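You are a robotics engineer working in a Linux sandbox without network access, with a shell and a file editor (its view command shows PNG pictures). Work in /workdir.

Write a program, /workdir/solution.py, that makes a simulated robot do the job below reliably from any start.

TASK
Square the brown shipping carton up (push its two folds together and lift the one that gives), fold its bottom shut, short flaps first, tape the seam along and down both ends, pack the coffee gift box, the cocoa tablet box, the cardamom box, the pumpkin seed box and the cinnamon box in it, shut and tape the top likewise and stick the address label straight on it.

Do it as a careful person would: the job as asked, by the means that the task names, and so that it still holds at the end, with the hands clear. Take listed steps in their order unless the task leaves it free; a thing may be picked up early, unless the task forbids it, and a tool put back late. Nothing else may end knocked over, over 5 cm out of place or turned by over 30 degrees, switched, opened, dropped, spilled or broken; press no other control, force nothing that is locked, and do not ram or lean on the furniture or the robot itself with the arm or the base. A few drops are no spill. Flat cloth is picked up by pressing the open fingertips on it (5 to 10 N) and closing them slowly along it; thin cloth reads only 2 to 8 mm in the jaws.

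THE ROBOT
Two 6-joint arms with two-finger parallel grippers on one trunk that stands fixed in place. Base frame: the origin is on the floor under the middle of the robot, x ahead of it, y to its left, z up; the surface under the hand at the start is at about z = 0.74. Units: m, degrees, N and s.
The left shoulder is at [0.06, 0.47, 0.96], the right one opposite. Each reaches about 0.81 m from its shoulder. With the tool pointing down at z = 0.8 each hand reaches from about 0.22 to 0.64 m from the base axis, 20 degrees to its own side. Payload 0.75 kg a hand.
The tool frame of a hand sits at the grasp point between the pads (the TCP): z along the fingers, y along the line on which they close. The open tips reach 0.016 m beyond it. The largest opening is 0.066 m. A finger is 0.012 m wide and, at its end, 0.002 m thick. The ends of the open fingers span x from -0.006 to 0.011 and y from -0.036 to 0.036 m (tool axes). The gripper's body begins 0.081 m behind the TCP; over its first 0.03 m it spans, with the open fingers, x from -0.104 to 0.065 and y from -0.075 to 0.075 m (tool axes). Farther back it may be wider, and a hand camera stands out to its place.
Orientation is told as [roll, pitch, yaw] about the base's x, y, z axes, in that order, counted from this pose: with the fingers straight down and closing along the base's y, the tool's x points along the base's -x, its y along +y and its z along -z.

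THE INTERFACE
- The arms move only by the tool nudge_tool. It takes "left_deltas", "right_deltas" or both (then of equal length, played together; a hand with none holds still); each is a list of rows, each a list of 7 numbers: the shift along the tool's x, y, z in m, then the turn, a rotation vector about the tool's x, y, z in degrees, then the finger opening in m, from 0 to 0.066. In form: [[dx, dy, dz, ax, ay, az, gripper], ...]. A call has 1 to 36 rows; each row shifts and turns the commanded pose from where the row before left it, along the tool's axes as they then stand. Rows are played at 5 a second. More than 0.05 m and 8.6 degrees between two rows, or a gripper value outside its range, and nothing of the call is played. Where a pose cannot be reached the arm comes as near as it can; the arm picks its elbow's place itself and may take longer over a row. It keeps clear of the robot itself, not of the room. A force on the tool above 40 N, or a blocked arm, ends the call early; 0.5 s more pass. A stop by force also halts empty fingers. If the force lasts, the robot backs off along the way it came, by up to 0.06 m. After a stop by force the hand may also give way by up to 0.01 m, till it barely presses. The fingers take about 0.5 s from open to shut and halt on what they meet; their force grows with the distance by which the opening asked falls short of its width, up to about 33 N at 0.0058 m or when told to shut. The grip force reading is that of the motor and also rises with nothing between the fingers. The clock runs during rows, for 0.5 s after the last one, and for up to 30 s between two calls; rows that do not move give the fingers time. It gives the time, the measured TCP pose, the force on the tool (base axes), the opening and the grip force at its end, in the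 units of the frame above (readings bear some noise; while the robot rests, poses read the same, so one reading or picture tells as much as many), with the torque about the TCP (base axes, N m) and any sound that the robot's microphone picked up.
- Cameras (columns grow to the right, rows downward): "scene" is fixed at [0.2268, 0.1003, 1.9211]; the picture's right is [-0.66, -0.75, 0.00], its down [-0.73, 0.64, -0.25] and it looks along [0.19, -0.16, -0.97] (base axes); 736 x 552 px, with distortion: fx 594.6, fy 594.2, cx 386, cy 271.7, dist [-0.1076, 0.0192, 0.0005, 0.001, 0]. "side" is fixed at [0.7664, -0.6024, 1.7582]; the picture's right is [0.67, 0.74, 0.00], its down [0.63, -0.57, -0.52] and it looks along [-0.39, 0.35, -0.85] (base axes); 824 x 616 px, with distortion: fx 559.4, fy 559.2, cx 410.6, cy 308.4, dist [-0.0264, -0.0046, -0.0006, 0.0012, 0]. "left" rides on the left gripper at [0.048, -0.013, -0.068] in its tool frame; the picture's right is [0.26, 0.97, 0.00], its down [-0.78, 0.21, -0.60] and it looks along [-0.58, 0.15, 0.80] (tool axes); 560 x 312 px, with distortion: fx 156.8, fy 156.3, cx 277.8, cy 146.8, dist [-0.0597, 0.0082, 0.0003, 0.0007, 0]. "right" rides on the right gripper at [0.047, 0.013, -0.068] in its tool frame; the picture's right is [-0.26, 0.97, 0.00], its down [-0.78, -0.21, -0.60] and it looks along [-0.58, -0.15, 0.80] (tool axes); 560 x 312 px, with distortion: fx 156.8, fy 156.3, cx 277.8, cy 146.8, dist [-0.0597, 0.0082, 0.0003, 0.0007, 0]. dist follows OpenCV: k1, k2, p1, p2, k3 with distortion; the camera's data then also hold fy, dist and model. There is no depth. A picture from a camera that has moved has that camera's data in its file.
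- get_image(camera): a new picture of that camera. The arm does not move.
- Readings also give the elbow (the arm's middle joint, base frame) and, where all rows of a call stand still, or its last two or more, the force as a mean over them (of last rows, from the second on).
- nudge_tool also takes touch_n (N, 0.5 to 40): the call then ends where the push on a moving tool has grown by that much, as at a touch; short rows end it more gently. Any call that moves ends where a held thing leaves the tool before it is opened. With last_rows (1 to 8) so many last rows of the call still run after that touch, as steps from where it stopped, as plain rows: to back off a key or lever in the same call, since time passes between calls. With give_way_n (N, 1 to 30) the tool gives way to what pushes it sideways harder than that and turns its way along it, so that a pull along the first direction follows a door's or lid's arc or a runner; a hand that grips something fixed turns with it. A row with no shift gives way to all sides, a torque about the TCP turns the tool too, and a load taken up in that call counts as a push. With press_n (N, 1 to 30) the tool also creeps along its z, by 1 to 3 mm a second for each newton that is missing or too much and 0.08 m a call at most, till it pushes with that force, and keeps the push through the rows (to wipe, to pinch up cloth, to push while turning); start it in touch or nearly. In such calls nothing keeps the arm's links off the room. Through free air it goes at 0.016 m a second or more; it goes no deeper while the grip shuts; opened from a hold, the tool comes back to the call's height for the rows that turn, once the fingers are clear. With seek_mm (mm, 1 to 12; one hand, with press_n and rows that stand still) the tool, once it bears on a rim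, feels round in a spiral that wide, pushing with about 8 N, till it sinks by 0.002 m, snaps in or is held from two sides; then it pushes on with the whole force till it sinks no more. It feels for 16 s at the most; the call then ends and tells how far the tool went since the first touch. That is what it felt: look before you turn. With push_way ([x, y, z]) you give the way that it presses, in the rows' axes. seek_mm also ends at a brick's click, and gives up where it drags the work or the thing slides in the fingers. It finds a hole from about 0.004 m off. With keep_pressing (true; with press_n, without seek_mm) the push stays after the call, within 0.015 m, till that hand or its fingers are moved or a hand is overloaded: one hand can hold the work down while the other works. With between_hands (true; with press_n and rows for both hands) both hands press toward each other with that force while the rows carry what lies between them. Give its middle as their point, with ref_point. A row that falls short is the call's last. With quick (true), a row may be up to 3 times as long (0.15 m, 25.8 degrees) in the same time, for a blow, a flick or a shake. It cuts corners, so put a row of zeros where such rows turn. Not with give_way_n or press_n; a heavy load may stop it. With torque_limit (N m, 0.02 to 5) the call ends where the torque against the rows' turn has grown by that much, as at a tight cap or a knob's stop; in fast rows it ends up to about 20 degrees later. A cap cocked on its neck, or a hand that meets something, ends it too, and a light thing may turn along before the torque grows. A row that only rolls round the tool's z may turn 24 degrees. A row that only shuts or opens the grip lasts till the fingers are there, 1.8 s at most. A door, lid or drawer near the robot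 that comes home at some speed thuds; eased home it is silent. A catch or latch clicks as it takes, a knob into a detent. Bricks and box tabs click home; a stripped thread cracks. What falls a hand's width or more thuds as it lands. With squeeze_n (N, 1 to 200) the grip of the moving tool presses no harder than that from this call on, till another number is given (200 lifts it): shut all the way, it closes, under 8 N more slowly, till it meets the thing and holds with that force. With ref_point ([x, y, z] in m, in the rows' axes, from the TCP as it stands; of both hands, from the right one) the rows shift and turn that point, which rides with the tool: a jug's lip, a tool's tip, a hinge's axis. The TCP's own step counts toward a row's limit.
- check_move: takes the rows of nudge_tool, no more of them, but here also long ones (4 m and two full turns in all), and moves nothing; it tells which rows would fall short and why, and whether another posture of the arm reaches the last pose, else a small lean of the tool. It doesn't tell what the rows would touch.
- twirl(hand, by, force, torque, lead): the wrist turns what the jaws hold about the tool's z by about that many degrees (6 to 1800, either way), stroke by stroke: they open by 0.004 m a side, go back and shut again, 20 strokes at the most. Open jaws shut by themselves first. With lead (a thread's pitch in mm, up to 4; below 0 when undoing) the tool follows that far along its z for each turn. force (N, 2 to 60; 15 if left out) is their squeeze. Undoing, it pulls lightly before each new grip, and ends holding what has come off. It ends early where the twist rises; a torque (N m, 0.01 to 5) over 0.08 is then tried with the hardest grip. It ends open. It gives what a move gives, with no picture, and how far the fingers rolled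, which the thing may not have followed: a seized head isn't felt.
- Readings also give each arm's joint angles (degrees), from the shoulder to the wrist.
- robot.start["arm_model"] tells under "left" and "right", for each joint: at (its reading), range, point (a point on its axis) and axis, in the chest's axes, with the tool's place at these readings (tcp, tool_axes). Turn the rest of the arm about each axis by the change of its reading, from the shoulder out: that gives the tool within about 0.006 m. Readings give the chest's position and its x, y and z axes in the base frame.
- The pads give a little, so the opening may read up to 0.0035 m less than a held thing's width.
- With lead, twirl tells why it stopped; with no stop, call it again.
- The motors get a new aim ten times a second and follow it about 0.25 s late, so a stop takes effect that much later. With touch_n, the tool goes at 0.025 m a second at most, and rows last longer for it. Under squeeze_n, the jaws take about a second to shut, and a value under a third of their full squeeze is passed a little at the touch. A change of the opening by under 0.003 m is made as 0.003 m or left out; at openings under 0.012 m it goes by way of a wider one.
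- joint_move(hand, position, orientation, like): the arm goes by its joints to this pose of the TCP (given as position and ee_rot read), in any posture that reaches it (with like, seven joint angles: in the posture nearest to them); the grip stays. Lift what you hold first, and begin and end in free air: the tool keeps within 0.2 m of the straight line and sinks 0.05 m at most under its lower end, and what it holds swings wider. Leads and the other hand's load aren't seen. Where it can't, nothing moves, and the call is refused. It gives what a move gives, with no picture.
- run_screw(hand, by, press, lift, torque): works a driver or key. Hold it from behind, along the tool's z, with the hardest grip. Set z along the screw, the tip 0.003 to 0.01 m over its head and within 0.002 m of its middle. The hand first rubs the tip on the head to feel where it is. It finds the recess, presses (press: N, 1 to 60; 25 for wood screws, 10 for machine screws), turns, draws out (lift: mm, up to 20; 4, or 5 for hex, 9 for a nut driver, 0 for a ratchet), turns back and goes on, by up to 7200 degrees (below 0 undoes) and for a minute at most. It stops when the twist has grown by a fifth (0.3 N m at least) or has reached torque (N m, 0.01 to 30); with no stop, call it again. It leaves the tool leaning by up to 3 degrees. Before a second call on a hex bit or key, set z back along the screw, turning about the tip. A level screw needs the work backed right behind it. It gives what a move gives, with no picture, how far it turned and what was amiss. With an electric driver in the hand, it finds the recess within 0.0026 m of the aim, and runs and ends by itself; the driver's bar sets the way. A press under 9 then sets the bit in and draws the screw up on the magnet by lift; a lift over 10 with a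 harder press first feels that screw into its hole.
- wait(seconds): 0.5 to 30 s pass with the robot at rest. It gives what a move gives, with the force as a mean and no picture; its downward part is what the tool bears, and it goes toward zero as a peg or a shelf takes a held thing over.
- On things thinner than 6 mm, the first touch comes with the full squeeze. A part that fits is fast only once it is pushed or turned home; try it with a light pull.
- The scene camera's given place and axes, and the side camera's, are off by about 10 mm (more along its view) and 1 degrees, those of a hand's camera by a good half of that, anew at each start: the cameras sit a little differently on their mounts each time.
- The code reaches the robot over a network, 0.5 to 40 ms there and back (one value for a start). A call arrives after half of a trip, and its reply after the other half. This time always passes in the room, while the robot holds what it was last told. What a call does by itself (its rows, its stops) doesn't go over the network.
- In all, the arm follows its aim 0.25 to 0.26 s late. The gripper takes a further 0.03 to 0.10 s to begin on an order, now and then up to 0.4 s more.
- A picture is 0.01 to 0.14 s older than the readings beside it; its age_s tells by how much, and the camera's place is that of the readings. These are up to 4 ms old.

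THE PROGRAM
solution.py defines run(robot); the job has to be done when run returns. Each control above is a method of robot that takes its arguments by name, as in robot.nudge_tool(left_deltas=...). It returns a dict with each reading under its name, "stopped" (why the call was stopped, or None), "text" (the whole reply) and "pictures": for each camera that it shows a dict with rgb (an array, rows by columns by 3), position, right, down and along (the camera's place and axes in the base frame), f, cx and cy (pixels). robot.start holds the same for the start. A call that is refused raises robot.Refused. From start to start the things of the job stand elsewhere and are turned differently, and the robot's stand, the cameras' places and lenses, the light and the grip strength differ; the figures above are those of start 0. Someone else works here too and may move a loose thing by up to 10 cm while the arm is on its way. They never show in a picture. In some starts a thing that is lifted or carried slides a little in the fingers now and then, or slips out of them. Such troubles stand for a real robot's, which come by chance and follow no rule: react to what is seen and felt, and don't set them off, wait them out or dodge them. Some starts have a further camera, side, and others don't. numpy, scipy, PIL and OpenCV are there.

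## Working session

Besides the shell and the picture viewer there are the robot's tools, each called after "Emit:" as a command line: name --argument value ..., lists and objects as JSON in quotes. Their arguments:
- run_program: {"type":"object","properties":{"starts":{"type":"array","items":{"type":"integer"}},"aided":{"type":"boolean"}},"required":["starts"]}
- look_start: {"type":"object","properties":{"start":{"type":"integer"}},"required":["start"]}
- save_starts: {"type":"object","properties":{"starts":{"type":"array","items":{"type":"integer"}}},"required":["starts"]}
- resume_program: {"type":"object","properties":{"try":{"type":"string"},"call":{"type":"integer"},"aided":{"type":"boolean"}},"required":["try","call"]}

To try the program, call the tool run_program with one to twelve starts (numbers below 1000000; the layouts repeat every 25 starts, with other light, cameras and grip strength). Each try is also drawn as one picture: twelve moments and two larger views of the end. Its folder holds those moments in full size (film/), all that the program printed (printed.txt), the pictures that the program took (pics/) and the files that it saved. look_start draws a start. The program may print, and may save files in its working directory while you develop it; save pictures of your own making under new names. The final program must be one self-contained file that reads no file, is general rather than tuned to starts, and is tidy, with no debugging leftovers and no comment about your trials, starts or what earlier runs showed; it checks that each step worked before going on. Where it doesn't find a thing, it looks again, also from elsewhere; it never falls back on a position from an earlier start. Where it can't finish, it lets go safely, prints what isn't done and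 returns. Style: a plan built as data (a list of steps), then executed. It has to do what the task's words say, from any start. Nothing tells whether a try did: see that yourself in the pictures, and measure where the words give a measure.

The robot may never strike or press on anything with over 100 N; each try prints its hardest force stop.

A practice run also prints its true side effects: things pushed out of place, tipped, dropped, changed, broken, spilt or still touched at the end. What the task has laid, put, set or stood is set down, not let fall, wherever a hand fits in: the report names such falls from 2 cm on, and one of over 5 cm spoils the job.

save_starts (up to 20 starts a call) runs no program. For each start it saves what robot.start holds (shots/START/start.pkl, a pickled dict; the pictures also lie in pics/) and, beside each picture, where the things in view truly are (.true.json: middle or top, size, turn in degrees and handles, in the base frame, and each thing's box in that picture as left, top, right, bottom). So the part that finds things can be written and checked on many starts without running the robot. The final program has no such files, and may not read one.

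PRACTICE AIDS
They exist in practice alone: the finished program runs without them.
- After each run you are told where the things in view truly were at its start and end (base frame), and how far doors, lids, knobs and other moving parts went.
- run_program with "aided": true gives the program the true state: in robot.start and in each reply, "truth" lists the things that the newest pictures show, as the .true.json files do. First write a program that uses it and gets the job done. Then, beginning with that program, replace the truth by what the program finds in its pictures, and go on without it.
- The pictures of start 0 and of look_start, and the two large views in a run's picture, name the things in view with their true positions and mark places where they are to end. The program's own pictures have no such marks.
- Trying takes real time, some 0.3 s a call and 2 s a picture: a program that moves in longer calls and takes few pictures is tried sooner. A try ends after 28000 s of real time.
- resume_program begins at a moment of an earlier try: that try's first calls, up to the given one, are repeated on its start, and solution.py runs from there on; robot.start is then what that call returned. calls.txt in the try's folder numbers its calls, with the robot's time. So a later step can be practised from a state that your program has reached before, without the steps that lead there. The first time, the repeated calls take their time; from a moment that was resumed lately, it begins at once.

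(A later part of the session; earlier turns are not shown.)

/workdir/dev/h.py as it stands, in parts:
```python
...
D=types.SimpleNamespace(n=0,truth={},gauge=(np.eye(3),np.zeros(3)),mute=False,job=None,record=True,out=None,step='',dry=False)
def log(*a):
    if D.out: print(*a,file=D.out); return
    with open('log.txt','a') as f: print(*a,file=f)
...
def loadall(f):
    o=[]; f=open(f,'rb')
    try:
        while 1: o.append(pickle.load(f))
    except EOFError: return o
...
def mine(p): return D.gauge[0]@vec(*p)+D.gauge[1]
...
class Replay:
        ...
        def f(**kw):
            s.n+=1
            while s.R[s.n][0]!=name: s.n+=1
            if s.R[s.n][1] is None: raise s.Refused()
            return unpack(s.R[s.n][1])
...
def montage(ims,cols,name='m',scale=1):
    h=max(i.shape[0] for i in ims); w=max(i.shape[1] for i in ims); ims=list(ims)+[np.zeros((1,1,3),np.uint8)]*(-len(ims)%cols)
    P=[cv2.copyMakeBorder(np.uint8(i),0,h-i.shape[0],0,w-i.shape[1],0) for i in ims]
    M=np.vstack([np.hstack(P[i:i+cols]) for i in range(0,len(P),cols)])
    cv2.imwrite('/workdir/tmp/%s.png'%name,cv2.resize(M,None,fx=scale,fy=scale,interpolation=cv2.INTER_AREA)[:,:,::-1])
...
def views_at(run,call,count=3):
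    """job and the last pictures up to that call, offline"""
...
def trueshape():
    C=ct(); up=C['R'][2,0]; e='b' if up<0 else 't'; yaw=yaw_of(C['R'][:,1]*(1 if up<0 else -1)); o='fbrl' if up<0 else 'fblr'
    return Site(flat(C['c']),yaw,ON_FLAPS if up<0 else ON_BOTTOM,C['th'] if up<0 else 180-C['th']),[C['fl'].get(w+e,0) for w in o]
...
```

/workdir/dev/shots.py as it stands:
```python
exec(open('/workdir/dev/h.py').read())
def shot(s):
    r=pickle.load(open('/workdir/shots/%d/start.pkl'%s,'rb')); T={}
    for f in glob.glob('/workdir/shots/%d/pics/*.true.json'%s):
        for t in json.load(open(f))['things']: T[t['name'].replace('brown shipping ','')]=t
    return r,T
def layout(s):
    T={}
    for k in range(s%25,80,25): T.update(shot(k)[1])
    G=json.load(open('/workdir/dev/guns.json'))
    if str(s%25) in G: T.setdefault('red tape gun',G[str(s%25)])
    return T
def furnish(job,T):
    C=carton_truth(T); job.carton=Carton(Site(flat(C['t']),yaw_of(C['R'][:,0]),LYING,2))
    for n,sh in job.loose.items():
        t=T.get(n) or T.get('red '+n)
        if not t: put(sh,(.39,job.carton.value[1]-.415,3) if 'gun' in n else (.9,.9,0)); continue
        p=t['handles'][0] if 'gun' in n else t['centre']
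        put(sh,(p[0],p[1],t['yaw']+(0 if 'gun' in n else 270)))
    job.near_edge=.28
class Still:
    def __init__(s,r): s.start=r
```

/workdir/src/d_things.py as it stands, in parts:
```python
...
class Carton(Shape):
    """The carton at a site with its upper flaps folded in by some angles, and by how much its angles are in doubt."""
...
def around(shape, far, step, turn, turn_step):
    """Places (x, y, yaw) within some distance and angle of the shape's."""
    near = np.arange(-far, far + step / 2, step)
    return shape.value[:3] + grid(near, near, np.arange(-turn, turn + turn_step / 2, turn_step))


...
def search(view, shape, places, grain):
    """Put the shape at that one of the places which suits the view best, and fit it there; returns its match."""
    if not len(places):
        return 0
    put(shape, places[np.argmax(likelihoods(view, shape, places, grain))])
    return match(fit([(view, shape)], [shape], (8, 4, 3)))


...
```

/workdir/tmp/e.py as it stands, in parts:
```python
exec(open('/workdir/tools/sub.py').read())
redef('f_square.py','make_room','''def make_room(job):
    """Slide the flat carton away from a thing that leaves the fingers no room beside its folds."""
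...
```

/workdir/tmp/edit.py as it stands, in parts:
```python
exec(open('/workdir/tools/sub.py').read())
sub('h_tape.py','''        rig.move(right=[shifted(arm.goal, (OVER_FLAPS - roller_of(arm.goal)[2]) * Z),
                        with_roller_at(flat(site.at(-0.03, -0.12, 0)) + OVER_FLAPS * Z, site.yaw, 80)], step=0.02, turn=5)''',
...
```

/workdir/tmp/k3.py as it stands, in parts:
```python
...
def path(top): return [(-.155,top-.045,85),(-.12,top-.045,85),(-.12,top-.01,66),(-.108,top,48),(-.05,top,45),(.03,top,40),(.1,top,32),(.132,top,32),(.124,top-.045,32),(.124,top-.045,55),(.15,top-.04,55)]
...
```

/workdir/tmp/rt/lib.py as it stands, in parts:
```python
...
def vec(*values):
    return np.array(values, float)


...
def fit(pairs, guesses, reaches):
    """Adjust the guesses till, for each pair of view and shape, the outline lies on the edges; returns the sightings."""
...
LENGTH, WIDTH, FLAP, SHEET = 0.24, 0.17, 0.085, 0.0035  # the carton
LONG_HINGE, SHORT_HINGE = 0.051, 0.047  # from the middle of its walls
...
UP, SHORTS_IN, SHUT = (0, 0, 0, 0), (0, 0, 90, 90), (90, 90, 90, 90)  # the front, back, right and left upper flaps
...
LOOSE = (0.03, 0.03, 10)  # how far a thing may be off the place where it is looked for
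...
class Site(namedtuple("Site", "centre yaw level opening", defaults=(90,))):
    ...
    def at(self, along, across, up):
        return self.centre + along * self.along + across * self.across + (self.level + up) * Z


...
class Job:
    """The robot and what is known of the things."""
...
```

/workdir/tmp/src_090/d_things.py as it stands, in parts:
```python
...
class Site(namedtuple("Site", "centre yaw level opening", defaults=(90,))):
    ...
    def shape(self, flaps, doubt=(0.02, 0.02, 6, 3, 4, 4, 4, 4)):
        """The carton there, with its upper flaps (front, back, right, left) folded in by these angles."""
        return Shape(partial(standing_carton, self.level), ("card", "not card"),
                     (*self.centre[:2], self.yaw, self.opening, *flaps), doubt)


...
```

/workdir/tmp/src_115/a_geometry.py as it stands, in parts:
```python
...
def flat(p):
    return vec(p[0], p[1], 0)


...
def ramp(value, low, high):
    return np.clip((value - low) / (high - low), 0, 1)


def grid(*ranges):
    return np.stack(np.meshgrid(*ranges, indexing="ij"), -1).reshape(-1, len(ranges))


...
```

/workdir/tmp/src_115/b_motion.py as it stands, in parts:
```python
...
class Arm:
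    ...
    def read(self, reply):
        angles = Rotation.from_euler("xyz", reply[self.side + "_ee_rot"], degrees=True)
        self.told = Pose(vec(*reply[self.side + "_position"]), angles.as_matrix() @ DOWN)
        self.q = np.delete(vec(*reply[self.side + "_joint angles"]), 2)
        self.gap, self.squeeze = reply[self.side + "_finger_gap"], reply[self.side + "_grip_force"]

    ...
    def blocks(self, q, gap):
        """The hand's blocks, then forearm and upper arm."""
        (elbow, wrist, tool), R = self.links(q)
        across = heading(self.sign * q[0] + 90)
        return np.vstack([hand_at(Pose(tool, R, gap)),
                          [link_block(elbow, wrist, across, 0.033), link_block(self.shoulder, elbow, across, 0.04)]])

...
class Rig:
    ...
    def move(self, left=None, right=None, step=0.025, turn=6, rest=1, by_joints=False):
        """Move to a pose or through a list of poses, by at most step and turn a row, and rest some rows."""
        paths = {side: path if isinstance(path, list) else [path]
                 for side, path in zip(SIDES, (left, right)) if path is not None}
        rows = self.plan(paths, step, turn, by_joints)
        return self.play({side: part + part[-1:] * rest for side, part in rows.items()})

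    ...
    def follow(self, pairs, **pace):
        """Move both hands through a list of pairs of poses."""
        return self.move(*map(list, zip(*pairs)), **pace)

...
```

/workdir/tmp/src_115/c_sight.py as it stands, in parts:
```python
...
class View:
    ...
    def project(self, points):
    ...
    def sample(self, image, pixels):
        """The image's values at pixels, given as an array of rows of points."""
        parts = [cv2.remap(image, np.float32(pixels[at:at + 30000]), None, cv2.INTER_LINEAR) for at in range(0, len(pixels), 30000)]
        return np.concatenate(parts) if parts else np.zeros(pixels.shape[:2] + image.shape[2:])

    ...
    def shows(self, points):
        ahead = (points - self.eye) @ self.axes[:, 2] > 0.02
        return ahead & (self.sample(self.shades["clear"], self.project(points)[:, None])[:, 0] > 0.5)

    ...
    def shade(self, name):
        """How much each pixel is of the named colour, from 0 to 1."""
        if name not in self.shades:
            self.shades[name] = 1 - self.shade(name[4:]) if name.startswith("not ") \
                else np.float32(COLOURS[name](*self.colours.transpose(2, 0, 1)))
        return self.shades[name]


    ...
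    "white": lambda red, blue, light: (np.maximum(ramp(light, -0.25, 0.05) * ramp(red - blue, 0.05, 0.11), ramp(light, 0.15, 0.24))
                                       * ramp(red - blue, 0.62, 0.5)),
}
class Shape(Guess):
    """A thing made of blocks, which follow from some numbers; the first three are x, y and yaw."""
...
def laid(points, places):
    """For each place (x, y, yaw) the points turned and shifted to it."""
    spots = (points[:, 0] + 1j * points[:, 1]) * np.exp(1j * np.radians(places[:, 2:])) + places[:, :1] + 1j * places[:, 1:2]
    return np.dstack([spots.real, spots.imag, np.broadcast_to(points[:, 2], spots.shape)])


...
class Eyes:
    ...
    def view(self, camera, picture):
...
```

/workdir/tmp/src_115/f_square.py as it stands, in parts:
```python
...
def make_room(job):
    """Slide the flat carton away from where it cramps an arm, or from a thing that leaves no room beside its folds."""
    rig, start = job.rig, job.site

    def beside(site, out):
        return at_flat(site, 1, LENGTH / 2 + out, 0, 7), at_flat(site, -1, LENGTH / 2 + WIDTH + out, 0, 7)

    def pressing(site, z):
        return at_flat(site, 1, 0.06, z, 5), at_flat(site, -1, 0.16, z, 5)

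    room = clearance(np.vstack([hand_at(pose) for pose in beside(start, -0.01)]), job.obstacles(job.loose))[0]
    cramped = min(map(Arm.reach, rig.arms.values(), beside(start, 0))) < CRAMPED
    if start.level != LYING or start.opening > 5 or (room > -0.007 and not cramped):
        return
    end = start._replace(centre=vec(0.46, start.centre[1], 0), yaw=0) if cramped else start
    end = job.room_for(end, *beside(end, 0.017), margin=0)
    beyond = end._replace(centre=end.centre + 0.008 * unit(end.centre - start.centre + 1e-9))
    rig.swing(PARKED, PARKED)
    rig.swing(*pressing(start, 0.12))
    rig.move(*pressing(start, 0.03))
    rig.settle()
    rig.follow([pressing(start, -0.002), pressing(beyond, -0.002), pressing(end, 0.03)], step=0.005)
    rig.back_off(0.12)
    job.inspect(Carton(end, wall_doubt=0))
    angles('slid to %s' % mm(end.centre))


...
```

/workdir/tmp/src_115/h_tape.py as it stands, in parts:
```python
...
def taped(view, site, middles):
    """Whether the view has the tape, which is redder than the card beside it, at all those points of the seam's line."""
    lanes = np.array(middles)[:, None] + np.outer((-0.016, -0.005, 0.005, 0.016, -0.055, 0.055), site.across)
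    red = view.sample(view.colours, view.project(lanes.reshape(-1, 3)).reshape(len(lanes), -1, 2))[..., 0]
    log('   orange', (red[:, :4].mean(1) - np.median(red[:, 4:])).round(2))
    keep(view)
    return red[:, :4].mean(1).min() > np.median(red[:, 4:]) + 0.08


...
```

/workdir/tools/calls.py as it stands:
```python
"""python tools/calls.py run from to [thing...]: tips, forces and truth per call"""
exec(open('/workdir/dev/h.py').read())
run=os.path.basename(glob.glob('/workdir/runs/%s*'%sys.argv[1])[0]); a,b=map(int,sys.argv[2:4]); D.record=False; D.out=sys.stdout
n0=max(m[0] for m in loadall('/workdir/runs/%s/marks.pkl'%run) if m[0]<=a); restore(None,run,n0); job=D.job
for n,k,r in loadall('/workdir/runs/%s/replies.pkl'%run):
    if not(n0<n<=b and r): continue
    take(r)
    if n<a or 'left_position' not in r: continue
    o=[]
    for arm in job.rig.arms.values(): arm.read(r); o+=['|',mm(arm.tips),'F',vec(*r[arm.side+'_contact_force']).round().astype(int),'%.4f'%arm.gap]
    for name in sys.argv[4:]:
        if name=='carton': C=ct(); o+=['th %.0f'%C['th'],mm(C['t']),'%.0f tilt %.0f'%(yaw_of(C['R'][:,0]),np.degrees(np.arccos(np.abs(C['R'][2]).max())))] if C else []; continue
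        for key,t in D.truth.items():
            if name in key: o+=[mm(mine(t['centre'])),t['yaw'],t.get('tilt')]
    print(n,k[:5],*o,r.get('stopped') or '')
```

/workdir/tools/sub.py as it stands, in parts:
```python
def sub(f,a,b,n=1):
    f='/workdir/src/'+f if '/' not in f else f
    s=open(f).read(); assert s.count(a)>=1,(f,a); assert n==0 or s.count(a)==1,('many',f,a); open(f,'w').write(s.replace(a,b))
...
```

Emit:
run_program --starts '[4,13,11,17,20,22]' --aided true

```text
start 4: the program ran to its end; ended at 1227 s after 510 calls; force stops 0; side effects: none; picture: runs/116_start4/film.png
truly, at the start (base frame, m): coffee gift box middle [0.336, 0.305, 0.76], turned -80.0 degrees; brown shipping carton inside top [0.326, 0.098, 0.828], turned -66.0 degrees; cocoa tablet box middle [0.325, 0.413, 0.758], turned -176.0 degrees; cardamom box middle [0.34, 0.523, 0.755], turned 69.0 degrees; pumpkin seed box middle [0.53, -0.422, 0.756], turned -112.0 degrees; cinnamon box middle [0.395, -0.424, 0.754], turned -87.0 degrees; address label middle [0.6, 0.354, 0.815], turned -110.0 degrees; brown shipping carton left top flap middle [0.435, 0.185, 0.749], turned to 0.0 degrees (shut 90.0, open 0.0); brown shipping carton left wall middle [0.353, 0.148, 0.749], turned to 2.0 degrees (shut 90.0, open 0.0); brown shipping carton front top flap middle [0.453, 0.154, 0.742], turned to 0.0 degrees (shut 90.0, open 0.0); brown shipping carton left bottom flap middle [0.271, 0.112, 0.749], turned to 0.0 degrees (shut 90.0, open 0.0); brown shipping carton back bottom flap middle [0.35, -0.077, 0.752], turned to 0.0 degrees (shut 90.0, open 0.0); brown shipping carton right bottom flap middle [0.367, -0.108, 0.745], turned to -0.0 degrees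 (shut 90.0, open 0.0); brown shipping carton front bottom flap middle [0.281, 0.078, 0.742], turned to 0.0 degrees (shut 90.0, open 0.0); brown shipping carton back wall middle [0.436, -0.039, 0.752], turned to 178.0 degrees (shut 90.0, open 0.0); label feeder middle [0.624, 0.345, 0.777], turned -110.0 degrees
truly, at the end (base frame, m): brown shipping carton middle [0.382, -0.129, 0.792], turned 155.0 degrees; coffee gift box middle [0.456, -0.119, 0.767], turned 70.0 degrees; brown shipping carton inside top [0.418, -0.05, 0.748], turned 155.0 degrees; cocoa tablet box middle [0.351, -0.062, 0.765], turned -114.0 degrees; cardamom box middle [0.4, 0.014, 0.762], turned 67.0 degrees; pumpkin seed box middle [0.49, -0.034, 0.763], turned -116.0 degrees; cinnamon box middle [0.484, -0.041, 0.793], turned 66.0 degrees; address label middle [0.436, -0.011, 0.845], turned -114.0 degrees
truly, parts that move: brown shipping carton left top flap turns from 90 (shut) to 0 (open) degrees: 0 at the start, -1.2 to 111 on the way, 89.9 at the end; brown shipping carton left wall turns from 90 (shut) to 0 (open) degrees: 2 at the start, 2 to 135 on the way, 91.9 at the end; brown shipping carton front top flap turns from 90 (shut) to 0 (open) degrees: 0 at the start, -5.8 to 90.3 on the way, 90.1 at the end; brown shipping carton left bottom flap turns from 90 (shut) to 0 (open) degrees: 0 at the start, -0.8 to 172 on the way, 89.7 at the end; brown shipping carton back bottom flap turns from 90 (shut) to 0 (open) degrees: 0 at the start, -7.4 to 90.3 on the way, 90 at the end; brown shipping carton right bottom flap turns from 90 (shut) to 0 (open) degrees: -0 at the start, -0.8 to 172 on the way, 89.7 at the end; brown shipping carton front bottom flap turns from 90 (shut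) to 0 (open) degrees: 0 at the start, -0.5 to 90.3 on the way, 90 at the end; brown shipping carton back wall turns from 90 (shut) to 0 (open) degrees: 178 at the start, 45 to 178 on the way, 88 at the end
Trouble: the tape gun has slipped from the fingers

start 13: the program ran to its end; ended at 1171 s after 493 calls; force stops 1, the hardest at 43 N; side effects: none; picture: runs/116_start13/film.png
truly, at the start (base frame, m): coffee gift box middle [0.339, 0.268, 0.76], turned 8.0 degrees; brown shipping carton inside top [0.388, -0.015, 0.828], turned -109.0 degrees; cocoa tablet box middle [0.626, 0.339, 0.758], turned -89.0 degrees; cardamom box middle [0.311, 0.385, 0.755], turned -66.0 degrees; pumpkin seed box middle [0.418, -0.528, 0.756], turned -98.0 degrees; cinnamon box middle [0.363, -0.645, 0.754], turned -11.0 degrees; address label middle [0.499, 0.223, 0.815], turned -98.0 degrees; brown shipping carton back bottom flap middle [0.286, -0.16, 0.752], turned to 0.0 degrees (shut 90.0, open 0.0); brown shipping carton left bottom flap middle [0.356, 0.033, 0.749], turned to 0.0 degrees (shut 90.0, open 0.0); brown shipping carton back wall middle [0.375, -0.19, 0.752], turned to 178.0 degrees (shut 90.0, open 0.0); brown shipping carton front bottom flap middle [0.341, 0.001, 0.742], turned to 0.0 degrees (shut 90.0, open 0.0); brown shipping carton right wall middle [0.364, -0.224, 0.745], turned to 2.0 degrees (shut 90.0, open 0.0); brown shipping carton left wall middle [0.441, 0.004, 0.749], turned to 2.0 degrees (shut 90.0, open 0.0); brown shipping carton back top flap middle [0.464, -0.221, 0.752], turned to 0.0 degrees (shut 90.0, open 0.0); brown shipping carton right top flap middle [0.449, -0.253, 0.745], turned to -0.0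 degrees (shut 90.0, open 0.0); label feeder middle [0.525, 0.219, 0.777], turned -98.0 degrees
truly, at the end (base frame, m): brown shipping carton middle [0.396, -0.127, 0.792], turned 158.0 degrees; coffee gift box middle [0.466, -0.115, 0.767], turned 73.0 degrees; brown shipping carton inside top [0.429, -0.047, 0.748], turned 158.0 degrees; cocoa tablet box middle [0.36, -0.065, 0.765], turned -114.0 degrees; cardamom box middle [0.402, 0.011, 0.762], turned 68.0 degrees; pumpkin seed box middle [0.494, -0.026, 0.763], turned 70.0 degrees; cinnamon box middle [0.492, -0.035, 0.793], turned -112.0 degrees; address label middle [0.445, -0.009, 0.845], turned -113.0 degrees
truly, parts that move: brown shipping carton back bottom flap turns from 90 (shut) to 0 (open) degrees: 0 at the start, -8.9 to 90.4 on the way, 90 at the end; brown shipping carton left bottom flap turns from 90 (shut) to 0 (open) degrees: 0 at the start, -3.6 to 172 on the way, 89.7 at the end; brown shipping carton back wall turns from 90 (shut) to 0 (open) degrees: 178 at the start, 45 to 178 on the way, 88 at the end; brown shipping carton front bottom flap turns from 90 (shut) to 0 (open) degrees: 0 at the start, -1.5 to 90.3 on the way, 90 at the end; brown shipping carton right wall turns from 90 (shut) to 0 (open) degrees: 2 at the start, 2 to 135 on the way, 92 at the end; brown shipping carton left wall turns from 90 (shut) to 0 (open) degrees: 2 at the start, 2 to 135 on the way, 92 at the end; brown shipping carton back top flap turns from 90 (shut) to 0 (open) degrees: 0 at the start, -4.1 to 90.3 on the way, 90.1 at the end; brown shipping carton right top flap turns from 90 (shut) to 0 (open) degrees: -0 at the start, -0 to 112.4 on the way, 89.8 at the end

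start 11: the program ran to its end; ended at 1116 s after 464 calls; force stops 0; side effects: none; picture: runs/116_start11/film.png
truly, at the start (base frame, m): coffee gift box middle [0.41, 0.563, 0.76], turned 61.0 degrees; brown shipping carton inside top [0.303, 0.176, 0.828], turned -88.0 degrees; cocoa tablet box middle [0.394, 0.373, 0.758], turned -125.0 degrees; cardamom box middle [0.296, 0.504, 0.755], turned -51.0 degrees; pumpkin seed box middle [0.347, -0.315, 0.756], turned 26.0 degrees; cinnamon box middle [0.487, -0.362, 0.754], turned -65.0 degrees; address label middle [0.62, 0.387, 0.815], turned -88.0 degrees; brown shipping carton left wall middle [0.346, 0.212, 0.749], turned to 2.0 degrees (shut 90.0, open 0.0); brown shipping carton left top flap middle [0.436, 0.216, 0.749], turned to 0.0 degrees (shut 90.0, open 0.0); brown shipping carton left bottom flap middle [0.256, 0.209, 0.749], turned to 0.0 degrees (shut 90.0, open 0.0); brown shipping carton front top flap middle [0.441, 0.181, 0.742], turned to 0.0 degrees (shut 90.0, open 0.0); brown shipping carton front bottom flap middle [0.254, 0.174, 0.742], turned to 0.0 degrees (shut 90.0, open 0.0); label feeder middle [0.646, 0.388, 0.777], turned -88.0 degrees; red tape gun middle [0.458, -0.19, 0.769], turned 0.0 degrees
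truly, at the end (base frame, m): brown shipping carton middle [0.368, -0.073, 0.792], turned 157.0 degrees; coffee gift box middle [0.441, -0.07, 0.767], turned -111.0 degrees; brown shipping carton inside top [0.402, 0.007, 0.748], turned 157.0 degrees; cocoa tablet box middle [0.336, -0.017, 0.765], turned -113.0 degrees; cardamom box middle [0.385, 0.058, 0.762], turned -112.0 degrees; pumpkin seed box middle [0.472, 0.02, 0.763], turned -111.0 degrees; cinnamon box middle [0.467, 0.011, 0.793], turned 68.0 degrees; address label middle [0.422, 0.039, 0.845], turned -112.0 degrees
truly, parts that move: brown shipping carton left wall turns from 90 (shut) to 0 (open) degrees: 2 at the start, 2 to 135 on the way, 91.9 at the end; brown shipping carton left top flap turns from 90 (shut) to 0 (open) degrees: 0 at the start, -1.4 to 110.9 on the way, 90 at the end; brown shipping carton left bottom flap turns from 90 (shut) to 0 (open) degrees: 0 at the start, -0.7 to 172 on the way, 89.8 at the end; brown shipping carton front top flap turns from 90 (shut) to 0 (open) degrees: 0 at the start, -6.6 to 90.3 on the way, 90.1 at the end; brown shipping carton front bottom flap turns from 90 (shut) to 0 (open) degrees: 0 at the start, -2 to 90.3 on the way, 90 at the end; brown shipping carton back top flap turns from 90 (shut) to 0 (open) degrees: 0 at the start, -2.4 to 90.3 on the way, 90.3 at the end; brown shipping carton right top flap turns from 90 (shut) to 0 (open) degrees: -0 at the start, -0 to 106 on the way, 90 at the end; brown shipping carton back wall turns from 90 (shut) to 0 (open) degrees: 178 at the start, 45 to 178 on the way, 88.1 at the end

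start 17: the program ran to its end; ended at 1084 s after 460 calls; force stops 0; side effects: none; picture: runs/116_start17/film.png
truly, at the start (base frame, m): brown shipping carton middle [0.49, 0.042, 0.742], turned -94.0 degrees; coffee gift box middle [0.452, 0.223, 0.76], turned 104.0 degrees; brown shipping carton inside top [0.446, 0.045, 0.828], turned -94.0 degrees; cocoa tablet box middle [0.379, 0.37, 0.758], turned 171.0 degrees; cardamom box middle [0.468, 0.445, 0.755], turned 178.0 degrees; pumpkin seed box middle [0.331, -0.456, 0.756], turned 93.0 degrees; cinnamon box middle [0.453, -0.439, 0.754], turned -101.0 degrees; address label middle [0.627, 0.302, 0.815], turned -119.0 degrees; brown shipping carton back bottom flap middle [0.386, -0.121, 0.752], turned to 0.0 degrees (shut 90.0, open 0.0); brown shipping carton front bottom flap middle [0.397, 0.049, 0.742], turned to 0.0 degrees (shut 90.0, open 0.0); brown shipping carton left bottom flap middle [0.403, 0.083, 0.749], turned to 0.0 degrees (shut 90.0, open 0.0); brown shipping carton back wall middle [0.479, -0.127, 0.752], turned to 178.0 degrees (shut 90.0, open 0.0); brown shipping carton left wall middle [0.493, 0.077, 0.749], turned to 2.0 degrees (shut 90.0, open 0.0); brown shipping carton back top flap middle [0.573, -0.133, 0.752], turned to 0.0 degrees (shut 90.0, open 0.0); brown shipping carton front top flap middle [0.584, 0.036, 0.742], turned to 0.0 degrees (shut 90.0, open 0.0); brown shipping carton left top flap middle [0.582, 0.071, 0.749], turned to 0.0 degrees (shut 90.0, open 0.0)
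truly, at the end (base frame, m): brown shipping carton middle [0.401, -0.14, 0.792], turned 157.0 degrees; coffee gift box middle [0.469, -0.132, 0.767], turned 70.0 degrees; brown shipping carton inside top [0.436, -0.06, 0.748], turned 157.0 degrees; cocoa tablet box middle [0.368, -0.082, 0.765], turned -113.0 degrees; cardamom box middle [0.412, -0.006, 0.762], turned 66.0 degrees; pumpkin seed box middle [0.501, -0.044, 0.763], turned -114.0 degrees; cinnamon box middle [0.496, -0.055, 0.793], turned 66.0 degrees; address label middle [0.456, -0.027, 0.845], turned -113.0 degrees
truly, parts that move: brown shipping carton back bottom flap turns from 90 (shut) to 0 (open) degrees: 0 at the start, -5.8 to 90.4 on the way, 90 at the end; brown shipping carton front bottom flap turns from 90 (shut) to 0 (open) degrees: 0 at the start, -2 to 90.3 on the way, 90 at the end; brown shipping carton left bottom flap turns from 90 (shut) to 0 (open) degrees: 0 at the start, -1.2 to 172 on the way, 89.7 at the end; brown shipping carton back wall turns from 90 (shut) to 0 (open) degrees: 178 at the start, 45 to 178 on the way, 88.1 at the end; brown shipping carton left wall turns from 90 (shut) to 0 (open) degrees: 2 at the start, 2 to 135 on the way, 91.9 at the end; brown shipping carton back top flap turns from 90 (shut) to 0 (open) degrees: 0 at the start, -1.7 to 90.3 on the way, 90.1 at the end; brown shipping carton front top flap turns from 90 (shut) to 0 (open) degrees: 0 at the start, -8 to 90.3 on the way, 90.1 at the end; brown shipping carton left top flap turns from 90 (shut) to 0 (open) degrees: 0 at the start, -1.3 to 106.9 on the way, 89.8 at the end

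start 20: the program ran to its end; ended at 1133 s after 482 calls; force stops 0; side effects: none; picture: runs/116_start20/film.png
truly, at the start (base frame, m): coffee gift box middle [0.381, 0.304, 0.76], turned -93.0 degrees; brown shipping carton inside top [0.425, 0.115, 0.828], turned -90.0 degrees; cocoa tablet box middle [0.365, 0.39, 0.758], turned -90.0 degrees; cardamom box middle [0.564, 0.488, 0.755], turned 156.0 degrees; pumpkin seed box middle [0.386, -0.456, 0.756], turned -98.0 degrees; cinnamon box middle [0.561, -0.448, 0.754], turned 89.0 degrees; address label middle [0.58, 0.36, 0.815], turned -90.0 degrees; brown shipping carton back bottom flap middle [0.376, -0.055, 0.752], turned to 0.0 degrees (shut 90.0, open 0.0); brown shipping carton right bottom flap middle [0.38, -0.09, 0.745], turned to -0.0 degrees (shut 90.0, open 0.0); brown shipping carton back wall middle [0.47, -0.055, 0.752], turned to 178.0 degrees (shut 90.0, open 0.0); brown shipping carton right wall middle [0.47, -0.09, 0.745], turned to 2.0 degrees (shut 90.0, open 0.0); brown shipping carton front bottom flap middle [0.376, 0.115, 0.742], turned to 0.0 degrees (shut 90.0, open 0.0); brown shipping carton left bottom flap middle [0.38, 0.15, 0.749], turned to 0.0 degrees (shut 90.0, open 0.0); brown shipping carton back top flap middle [0.564, -0.055, 0.752], turned to 0.0 degrees (shut 90.0, open 0.0); brown shipping carton right top flap middle [0.56, -0.09, 0.745], turned to -0.0 degrees (shut 90.0, open 0.0); red tape gun middle [0.479, -0.278, 0.769], turned 5.0 degrees
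truly, at the end (base frame, m): brown shipping carton middle [0.406, -0.161, 0.792], turned 159.0 degrees; coffee gift box middle [0.477, -0.149, 0.767], turned 73.0 degrees; brown shipping carton inside top [0.437, -0.08, 0.748], turned 159.0 degrees; cocoa tablet box middle [0.367, -0.101, 0.765], turned -108.0 degrees; cardamom box middle [0.41, -0.025, 0.762], turned 69.0 degrees; pumpkin seed box middle [0.502, -0.06, 0.763], turned 67.0 degrees; cinnamon box middle [0.506, -0.074, 0.793], turned 72.0 degrees; address label middle [0.456, -0.041, 0.845], turned -111.0 degrees
truly, parts that move: brown shipping carton back bottom flap turns from 90 (shut) to 0 (open) degrees: 0 at the start, -4 to 90.3 on the way, 90 at the end; brown shipping carton right bottom flap turns from 90 (shut) to 0 (open) degrees: -0 at the start, -0 to 172 on the way, 89.7 at the end; brown shipping carton back wall turns from 90 (shut) to 0 (open) degrees: 178 at the start, 45 to 178 on the way, 88 at the end; brown shipping carton right wall turns from 90 (shut) to 0 (open) degrees: 2 at the start, 2 to 135 on the way, 92 at the end; brown shipping carton front bottom flap turns from 90 (shut) to 0 (open) degrees: 0 at the start, -1.3 to 90.3 on the way, 90 at the end; brown shipping carton left bottom flap turns from 90 (shut) to 0 (open) degrees: 0 at the start, -0.9 to 172 on the way, 89.7 at the end; brown shipping carton back top flap turns from 90 (shut) to 0 (open) degrees: 0 at the start, -0.9 to 90.3 on the way, 90.1 at the end; brown shipping carton right top flap turns from 90 (shut) to 0 (open) degrees: -0 at the start, -0 to 110.9 on the way, 89.8 at the end

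start 22: the program ran to its end; ended at 1278 s after 541 calls; force stops 0; side effects: none; picture: runs/116_start22/film.png
truly, at the start (base frame, m): coffee gift box middle [0.415, 0.305, 0.76], turned -90.0 degrees; brown shipping carton inside top [0.439, 0.142, 0.828], turned -93.0 degrees; cocoa tablet box middle [0.412, 0.396, 0.758], turned 133.0 degrees; cardamom box middle [0.419, 0.507, 0.755], turned -29.0 degrees; pumpkin seed box middle [0.523, -0.485, 0.756], turned -141.0 degrees; cinnamon box middle [0.602, -0.386, 0.754], turned -100.0 degrees; address label middle [0.568, 0.369, 0.815], turned -81.0 degrees; brown shipping carton back bottom flap middle [0.382, -0.025, 0.752], turned to 0.0 degrees (shut 90.0, open 0.0); brown shipping carton right bottom flap middle [0.384, -0.06, 0.745], turned to -0.0 degrees (shut 90.0, open 0.0); brown shipping carton back wall middle [0.475, -0.03, 0.752], turned to 178.0 degrees (shut 90.0, open 0.0); brown shipping carton right wall middle [0.474, -0.065, 0.745], turned to 2.0 degrees (shut 90.0, open 0.0); brown shipping carton front bottom flap middle [0.39, 0.145, 0.742], turned to 0.0 degrees (shut 90.0, open 0.0); brown shipping carton back top flap middle [0.569, -0.034, 0.752], turned to 0.0 degrees (shut 90.0, open 0.0); brown shipping carton right top flap middle [0.563, -0.069, 0.745], turned to -0.0 degrees (shut 90.0, open 0.0); brown shipping carton left bottom flap middle [0.395, 0.179, 0.749], turned to 0.0 degrees (shut 90.0, open 0.0); label feeder middle [0.594, 0.373, 0.777], turned -81.0 degrees
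truly, at the end (base frame, m): brown shipping carton middle [0.384, -0.139, 0.792], turned 158.0 degrees; coffee gift box middle [0.456, -0.131, 0.767], turned 72.0 degrees; brown shipping carton inside top [0.416, -0.058, 0.748], turned 158.0 degrees; cocoa tablet box middle [0.35, -0.087, 0.765], turned 69.0 degrees; cardamom box middle [0.392, -0.004, 0.762], turned -110.0 degrees; pumpkin seed box middle [0.486, -0.039, 0.763], turned -111.0 degrees; cinnamon box middle [0.48, -0.047, 0.793], turned -108.0 degrees; address label middle [0.437, -0.022, 0.845], turned -112.0 degrees
truly, parts that move: brown shipping carton back bottom flap turns from 90 (shut) to 0 (open) degrees: 0 at the start, -7.8 to 90.3 on the way, 90.1 at the end; brown shipping carton right bottom flap turns from 90 (shut) to 0 (open) degrees: -0 at the start, -0.5 to 172 on the way, 89.8 at the end; brown shipping carton back wall turns from 90 (shut) to 0 (open) degrees: 178 at the start, 45 to 178 on the way, 88 at the end; brown shipping carton right wall turns from 90 (shut) to 0 (open) degrees: 2 at the start, 2 to 135 on the way, 92 at the end; brown shipping carton front bottom flap turns from 90 (shut) to 0 (open) degrees: 0 at the start, -1.6 to 90.4 on the way, 90 at the end; brown shipping carton back top flap turns from 90 (shut) to 0 (open) degrees: 0 at the start, -0.7 to 90.3 on the way, 90.3 at the end; brown shipping carton right top flap turns from 90 (shut) to 0 (open) degrees: -0 at the start, -0 to 112.3 on the way, 90 at the end; brown shipping carton left bottom flap turns from 90 (shut) to 0 (open) degrees: 0 at the start, -0.5 to 172 on the way, 89.7 at the end
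Trouble: the label does not lie straight on the carton
Trouble: the label does not lie straight on the carton
Trouble: the label does not lie straight on the carton
```

```bash
cd /workdir; python tools/brief.py 116 5
```

```text
== 116_start4
   take_gun:STOP 137 row 9 (right hand): the held thing left the tool; the command
  @ take_gun 128
      over 133 tape [365 -265] 349 err [5 -1] -0.3
     shut 136 roller in hand [180 28 -4] turn [0.1 0.4 -0.9] gap 0.0217 lag [0 0 -1] [29 30 107 0 44 -140]
     STOP 137 stopped in row 9 (right hand): the held thing left the tool; the commanded pose is now the
     rolled 138 roller in hand [269 -43 77] turn [-5.7 -6.6 -61. ] gap 0.0 lag [3 1 6] [-11 27 123 90 93 -170]
     up 141 roller in hand [330 -27 82] turn [-5.7 -6.6 -61.2] gap 0.0 lag [-1 0 0] [-12 16 124 90 92 -159]
     TROUBLE 141 take_gun the tape gun has slipped from the fingers
     at 141 th=92 c [427 -38 876] yaw=157.3 roll=0 bb=87 fb=85 lb=92 rb=92 lag [1 -10 34] [-1 0 0]
   tape_near_end:SND 446 snap rip; label 0.81 [2 44] 1.37; The carton is done | last rub_label
== 116_start11
   tape_near_end:SND 404 snap rip; label 0.95 [-2 38] 1.47; The carton is done | last rub_label
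== 116_start13
   make_room:STOP 37 row 10 (right hand):  43 N ; tape_near_end:SND 427 rip snap rip; label 0.93 [2 43] -0.29; The carton is done | last rub_label
== 116_start17
    orange [0.1 0.14 0.14 0.15]; label 0.95 [-4 39] 0.57; The carton is done | last rub_label
== 116_start20
   tape_near_end:SND 419 rip snap rip; rub_label:REACH 479; label 0.95 [-2 43] -0.14; The carton is done | last rub_label
== 116_start22
    orange [0.16 0.16 0.15 0.16 0.16 0.15 0.15 0.14 0.13 0.13 0.12 0.1 ];  confirm 279 card hand 0.14;  orange [0.15 0.15 0.15 0.15 0.15 0.14 0.14 0.14 0.13 0.12 0.11 0.1 ]; label 0.41 [-4 41] -0.48
  @ rub_label 481
      491 th=92 c [436 -66 792] yaw=-22.5 roll=180 fb=90 rb=90 bt=90 ft=90 lt=90 rt=90 lag [6 -6 28] [-3 -1 -2]
      label rubbed 494 hand [-55 5 99] site [-23 40 1] yaw -112.0 tilt 0 z [0.844, 0.845] size [0.076, 0.114, 0.0] feeder (array([594, 373]), -81.0) gap 0.0 lag [6 -6 27]
      494 th=92 c [436 -66 792] yaw=-22.5 roll=180 bb=90 rb=90 bt=90 ft=90 lt=90 rt=90 lag [6 -6 27] [-2 0 -9]
      seen 497 [435 -67] [158 87 90 90 90 90] err [-1 -1] yaw 0.3 th -4.9 match 0.80
     label 0.4166666666666667 [-4 41] -0.48081468066575894
     TROUBLE 497 rub_label the label does not lie straight on the carton
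     at 497 STALE th=92 c [436 -66 792] yaw=-22.4 roll=180 fb=90 rb=90 bt=90 ft=90 lt=90 rt=90 lag [-3 -1 -1] [0 0 1]
   label 0.41 [-4 41] -0.42
  @ rub_label 503
      512 th=92 c [430 -63 792] yaw=-23.0 roll=180 fb=90 rb=90 bt=90 ft=90 lt=90 rt=90 lag [7 -9 29] [0 0 -7]
      label rubbed 515 hand [-37 8 74] site [4 45 1] yaw -112.0 tilt 0 z [0.844, 0.845] size [0.076, 0.114, 0.0] feeder (array([594, 373]), -81.0) gap 0.0 lag [7 -9 29] [
      515 th=92 c [429 -61 792] yaw=-22.3 roll=180 bb=90 rb=90 bt=90 ft=90 lt=90 rt=90 lag [7 -9 29] [-1 0 -8]
      seen 518 [427 -62] [158 87 90 90 90 90] err [-1 -1] yaw 0.4 th -4.5 match 0.78
     label 0.4166666666666667 [-4 41] -0.42791064351607133
     TROUBLE 518 rub_label the label does not lie straight on the carton
     at 518 STALE th=92 c [429 -61 792] yaw=-22.3 roll=180 fb=90 rb=90 bt=90 ft=90 lt=90 rt=90 lag [-1 0 -2] [-2 0 1]
   label 0.39 [-4 41] -0.50
  @ rub_label 524
      533 th=92 c [424 -59 792] yaw=-22.6 roll=180 fb=90 rb=90 bt=90 ft=90 lt=90 rt=90 lag [6 -9 29] [-1 -2 -7]
      label rubbed 537 hand [-38 8 76] site [4 44 1] yaw -112.0 tilt 0 z [0.844, 0.845] size [0.076, 0.114, 0.0] feeder (array([594, 373]), -81.0) gap 0.0 lag [6 -9 29] [
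      537 th=92 c [422 -57 792] yaw=-21.9 roll=180 bb=90 rb=90 bt=90 ft=90 lt=90 rt=90 lag [6 -9 29] [-2 -2 -9]
      seen 540 [421 -58] [158 87 90 90 90 90] err [-1 -1] yaw 0.4 th -4.6 match 0.79
     label 0.3958333333333333 [-4 41] -0.5041537976246673
     TROUBLE 540 rub_label the label does not lie straight on the carton
     at 540 STALE th=92 c [422 -57 792] yaw=-21.9 roll=180 fb=90 rb=90 bt=90 ft=90 lt=90 rt=90 lag [-2 -2 -1] [-3 2 -1]
    | last let_go
```

```bash
cd /workdir && cat > tmp/l22.py <<'EOF'
exec(open('/workdir/dev/h.py').read())
job,V=views_at('116_start22',497,1); v=V[0]; s,_=trueshape(); site=job.site
label = Shape(partial(lying_label, z=site.level + LONG_HINGE + SHEET / 2), ("white", "not white"),(*mine(D.truth['address label']['centre'])[:2], site.yaw), LOOSE)
u,w=v.project(label.blocks[0,0]).astype(int); c=np.s_[w-90:w+90,u-100:u+100]
for name,al,ac in (('label',0,.04),('label edge',.045,.065),('card',.09,.05),('card',0,-.05),('tape',.09,0),('tape',0,-.01)):
    p=site.at(al,ac,LONG_HINGE)+label.centre-flat(site.at(0,.04,0)); px=v.project(p[None])[None]; print(name,v.sample(v.colours,px)[0,0],v.sample(v.rgb,px)[0,0])
print(job.eyes.tables['scene'])
montage([cv2.resize(np.uint8(x),None,fx=2,fy=2) for x in (v.rgb[c],np.dstack([v.shade('white')[c]*255]*3),np.dstack([v.shade('card')[c]*255]*3))],3)
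EOF
python tmp/l22.py; grep -A8 'MARK.*make_room' runs/116_start13/log.txt | cut -c1-170;  python tools/calls.py 116_start13 33 39 carton | cut -c1-170; grep -h 'slid to' runs/116*/log.txt | cut -c1-150
```

```text
label [ 0.11   -0.0896  0.3073] [252.2734 253.9297 254.4219]
label edge [ 0.1107 -0.0874  0.2622] [255. 255. 255.]
card [ 0.199  -0.3188  0.0685] [226.0625 207.5625 161.625 ]
card [ 0.2081 -0.3322  0.0471] [224.5938 204.0254 157.0654]
tape [ 0.3293 -0.748  -0.1414] [231.875  185.7383  91.5625]
tape [ 0.3523 -0.8246 -0.1902] [229.8203 179.8203  81.0703]
[-0.1167  0.0811  5.2577]
MARK 31 make_room
STOP 37 stopped in row 10 (right hand): the force on the tool passed its limit at 43 N (the readin
  seen 44 [432 -29] [-18   2   0   0   0   0] err [0 0] yaw 0.0 th 0.0 match 0.84 0.78 0.90
slid to [420   7   0] 44  th=2 o [432 -29 742] yaw=-18.0 tilt=0 roll=90 lag [ 2  2 -1] [-3 -3  5]
done 2s 44  th=2 o [432 -29 742] yaw=-18.0 tilt=0 roll=90 lag [ 2  2 -1] [-3 -3  5]
MARK 44 open_carton
push 52 | [455  92 740] lag [22 31 -5] F [ 4 23 -2] | [ 330 -301  742] lag [ -6 -12  -8] F [ -8 -21  -7]
lift 53 | [455  91 741] lag [15 22 -5] F [ 0 16 -2] | [ 333 -288  809] lag [-2 -8 -3] F [ -6 -14  -4]
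wide 54 | [466  58 793] lag [ 1  6 -7] F [ 2  2 -5] | [ 388 -189  888] lag [ 0 -3 -1] F [-9 -9  0]
33 nudge | [437  29 861] F [-11  14  -1] 0.0402 | [ 363 -179  860] F [-6 -6  1] 0.0402 th 2 [432 -32 742] -19 tilt 0 
34 nudge | [436  29 772] F [-12  12   2] 0.0402 | [ 361 -179  772] F [2 2 3] 0.0402 th 2 [432 -32 742] -19 tilt 0 
35 nudge | [439  29 771] F [-11  12   3] 0.0402 | [ 366 -180  769] F [-7 -7  3] 0.0402 th 2 [432 -32 742] -19 tilt 0 
36 nudge | [438  29 770] F [0 0 3] 0.0402 | [ 364 -178  770] F [-3 -3 -5] 0.0402 th 2 [432 -32 742] -19 tilt 0 
37 nudge | [439  30 754] F [-11  13   2] 0.0402 | [ 370 -173  751] F [7 6 3] 0.0402 th 2 [433 -29 745] -18 tilt 1 stopped in row 10 (right hand): the force on the tool pa
38 nudge | [437  47 849] F [-3  1 -6] 0.0402 | [ 367 -185  875] F [ 0  0 -6] 0.0402 th 2 [433 -29 742] -18 tilt 0 
39 nudge | [ 299  308 1064] F [ 7 -6  3] 0.0659 | [ 286 -353 1080] F [5 5 0] 0.0659 th 2 [433 -29 742] -18 tilt 0 
slid to [410 173   0] 42  th=2 o [413 176 742] yaw=-1.1 tilt=0 roll=90 lag [-1  2  2] [ 1  0 -1]
slid to [420   7   0] 44  th=2 o [432 -29 742] yaw=-18.0 tilt=0 roll=90 lag [ 2  2 -1] [-3 -3  5]
slid to [460 145   0] 43  th=2 o [469 145 742] yaw=-0.9 tilt=0 roll=90 lag [-1  0  1] [1 0 3]
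```

View /workdir/tmp/m.png

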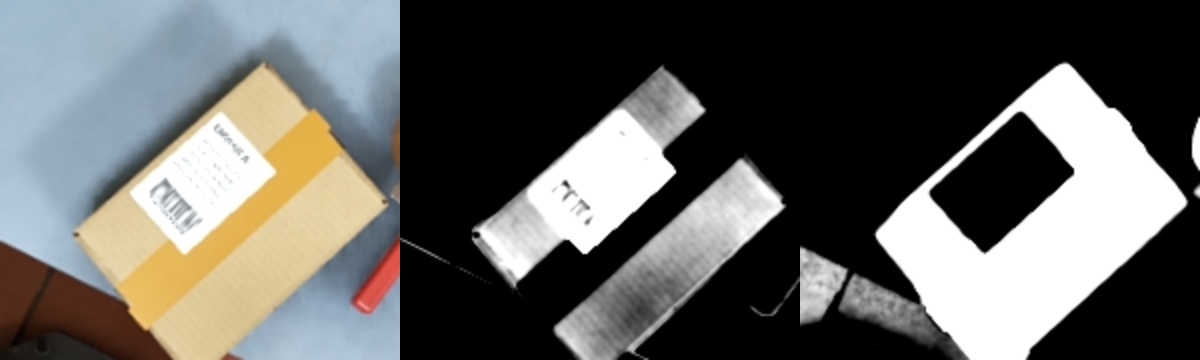

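```bash
cd /workdir && cat > tmp/cs.py <<'EOF'
import warnings; warnings.simplefilter('ignore')
exec(open('/workdir/dev/shots.py').read())
D.record=False; D.out=open(os.devnull,'w'); o=[]
for s in range(80):
    r,_=shot(s); T=layout(s); job=D.job=Job(Still(r)); view=job.eyes.view('scene',r['pictures']['scene']); furnish(job,T); sh=job.loose['address label']
    m=search(view,sh,around(sh,.06,.005,8,4),.007); c=job.carton; search(view,c,around(c,.05,.01,0,4),.01)
    def col(P):
        P=P[view.shows(P)]
        if len(P)<10: return vec(np.nan,np.nan,np.nan)
        x=view.sample(view.colours,view.project(P)[:,None])[:,0]; x=x[x[:,2]>=np.median(x[:,2])]; return np.median(x,0)
    L=col(laid(grid(np.linspace(-.05,.05,9),np.linspace(-.033,.033,9),[.815]),sh.value[None])[0]); C=col(laid(grid(np.linspace(-.1,.1,9),np.linspace(-.25,.1,9),[.75]),c.value[None,:3])[0])
    if m>.7: o.append((job.eyes.tables['scene'][2],L[0]-L[1],L[2],C[0]-C[1],C[2]))
o=np.array(o); o=o[~np.isnan(o).any(1)]; o=o[np.argsort(o[:,0])]
for part in np.array_split(o,7): print('table %.2f..%.2f label rb %.2f..%.2f light %.2f..%.2f card rb %.2f..%.2f light %.2f..%.2f'%tuple(np.c_[part.min(0),part.max(0)].ravel()))
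EOF
python tmp/cs.py; cat > tmp/ts.py <<'EOF'
import warnings; warnings.simplefilter('ignore')
exec(open('/workdir/dev/h.py').read())
for run in sorted(glob.glob('runs/11[1246]_*')):
    if not os.path.exists(run+'/marks.pkl'): continue
    marks=[m[:2] for m in loadall(run+'/marks.pkl')]; ends=[b[0] for a,b in zip(marks,marks[1:]) if a[1]=='check_tape']; out=[]
    for e in ends[:2]:
        job,V=views_at(os.path.basename(run),e,3); D.out=open(os.devnull,'w'); shape=Carton(job.site,SHUT,1,0); fit([(V[0],shape)],[shape],(16,8,3)); site=shape.site
        for v,mid in zip(V,([site.at(a,0,LONG_HINGE) for a in np.linspace(-.11,.11,12)],*([site.at(way*(LENGTH+SHEET)/2,0,up) for up in (0.039,0.028,0.017,0.004)] for way in (1,-1)))):
            lanes=np.array(mid)[:,None]+np.outer((-0.016,-0.005,0.005,0.016,-0.055,0.055),site.across)
            c=v.sample(v.colours,v.project(lanes.reshape(-1,3)).reshape(len(lanes),-1,2))
            out.append([f(x) for x in (c[...,0],c[...,0]-c[...,1]) for f in (lambda x:x[:,:4].mean(1).min()-np.median(x[:,4:]),lambda x:x[:,4:].max()-np.median(x[:,4:]))])
    if out: A=np.array(out); print(run[5:],'red min %.2f noise %.2f | r-b min %.2f noise %.2f'%(A[:,0].min(),A[:,1].max(),A[:,2].min(),A[:,3].max()))
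EOF
python tmp/ts.py
```

```text
table 4.73..4.80 label rb 0.15..0.35 light 0.43..0.71 card rb 0.67..0.80 light 0.09..0.30
table 4.81..4.86 label rb 0.14..0.32 light 0.30..0.58 card rb 0.64..0.80 light 0.04..0.17
table 4.86..4.92 label rb 0.17..0.26 light 0.37..0.61 card rb 0.71..0.78 light 0.02..0.13
table 4.92..4.97 label rb 0.14..0.41 light 0.31..0.56 card rb 0.58..0.77 light -0.01..0.24
table 4.97..5.03 label rb 0.17..0.28 light 0.28..0.50 card rb 0.59..0.74 light 0.02..0.16
table 5.03..5.12 label rb 0.18..0.28 light 0.24..0.48 card rb 0.60..0.70 light -0.01..0.12
table 5.13..5.26 label rb 0.19..0.26 light 0.31..0.43 card rb 0.55..0.67 light -0.03..0.13
111_start24 red min 0.11 noise 0.04 | r-b min 0.15 noise 0.10
111_start3 red min 0.11 noise 0.02 | r-b min 0.28 noise 0.07
111_start6 red min 0.12 noise 0.05 | r-b min 0.29 noise 0.07
111_start8 red min 0.14 noise 0.03 | r-b min 0.21 noise 0.07
112_start10 red min 0.15 noise 0.03 | r-b min 0.29 noise 0.07
112_start12 red min 0.11 noise 0.04 | r-b min 0.11 noise 0.07
112_start14 red min 0.16 noise 0.06 | r-b min 0.35 noise 0.13
112_start15 red min 0.14 noise 0.03 | r-b min 0.22 noise 0.09
112_start9 red min 0.15 noise 0.02 | r-b min 0.25 noise 0.07
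114_start11 red min 0.12 noise 0.03 | r-b min 0.29 noise 0.09
114_start16 red min 0.16 noise 0.03 | r-b min 0.31 noise 0.06
114_start17 red min 0.13 noise 0.03 | r-b min 0.20 noise 0.07
114_start18 red min 0.17 noise 0.03 | r-b min 0.33 noise 0.07
114_start19 red min 0.11 noise 0.02 | r-b min 0.28 noise 0.07
114_start20 red min 0.13 noise 0.03 | r-b min 0.19 noise 0.07
116_start11 red min 0.17 noise 0.03 | r-b min 0.36 noise 0.11
116_start13 red min 0.17 noise 0.04 | r-b min 0.34 noise 0.08
116_start17 red min 0.10 noise 0.03 | r-b min 0.18 noise 0.07
116_start20 red min 0.11 noise 0.06 | r-b min 0.14 noise 0.14
116_start22 red min 0.10 noise 0.05 | r-b min 0.15 noise 0.10
116_start4 red min 0.12 noise 0.05 | r-b min 0.16 noise 0.14
```

```bash
cd /workdir && cat > tmp/ls.py <<'EOF'
import warnings; warnings.simplefilter('ignore')
exec(open('/workdir/dev/h.py').read())
o=[]
for run in sorted(glob.glob('runs/11[1246]_*')):
    if not os.path.exists(run+'/marks.pkl'): continue
    L=open(run+'/log.txt').read(); m=re.search(r'over (\d+) addr',L); h=re.search(r'label held (\d+)',L)
    if not(m and h): continue
    r=[]
    for n in (m,h):
        job,V=views_at(os.path.basename(run),int(n.group(1)),1); v=V[0]; t=D.truth['address label']; c=mine(t['centre'])
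        P=c+grid(np.linspace(-.025,.025,7),np.linspace(-.025,.025,7),[0]); x=v.sample(v.colours,v.project(P)[:,None])[:,0]; x=x[x[:,2]>=np.median(x[:,2])]; r.append('%.2f'%np.percentile(x[:,0]-x[:,1],80))
    o.append('/'.join(r))
print(*o)
EOF
python tmp/ls.py
```

```text
0.19/0.24 0.16/0.20 0.20/0.20 0.19/0.20 0.17/0.23 0.20/0.25 0.17/0.24 0.19/0.24 0.20/0.23 0.20/0.25 0.17/0.27 0.20/0.28 0.13/0.20 0.20/0.24 0.17/0.23 0.14/0.18 0.20/0.22 0.12/0.20 0.20/0.21
```

```bash
cd /workdir && cat > tmp/ed.py <<'EOF'
exec(open('/workdir/tools/sub.py').read())
sub('c_sight.py','ramp(red - blue, 0.62, 0.5)','ramp(red - blue, 0.5, 0.42)')
sub('j_label.py','''SHEET / 2), ("white", "not white"),''','''SHEET / 2), ("not card", "card"),''')
sub('h_tape.py','np.median(red[:, 4:]) + 0.08','np.median(red[:, 4:]) + 0.06')
sub('f_square.py','''    rig.follow([pressing(start, -0.002), pressing(beyond, -0.002), pressing(end, 0.03)], step=0.005)
''','''    rig.move(*pressing(start, 0), step=0.003)
    rig.follow([pressing(beyond, -0.002), pressing(end, 0.03)], step=0.005)
''')
EOF
python tmp/ed.py; tools/full.sh 3
```

```text
(no output)
```

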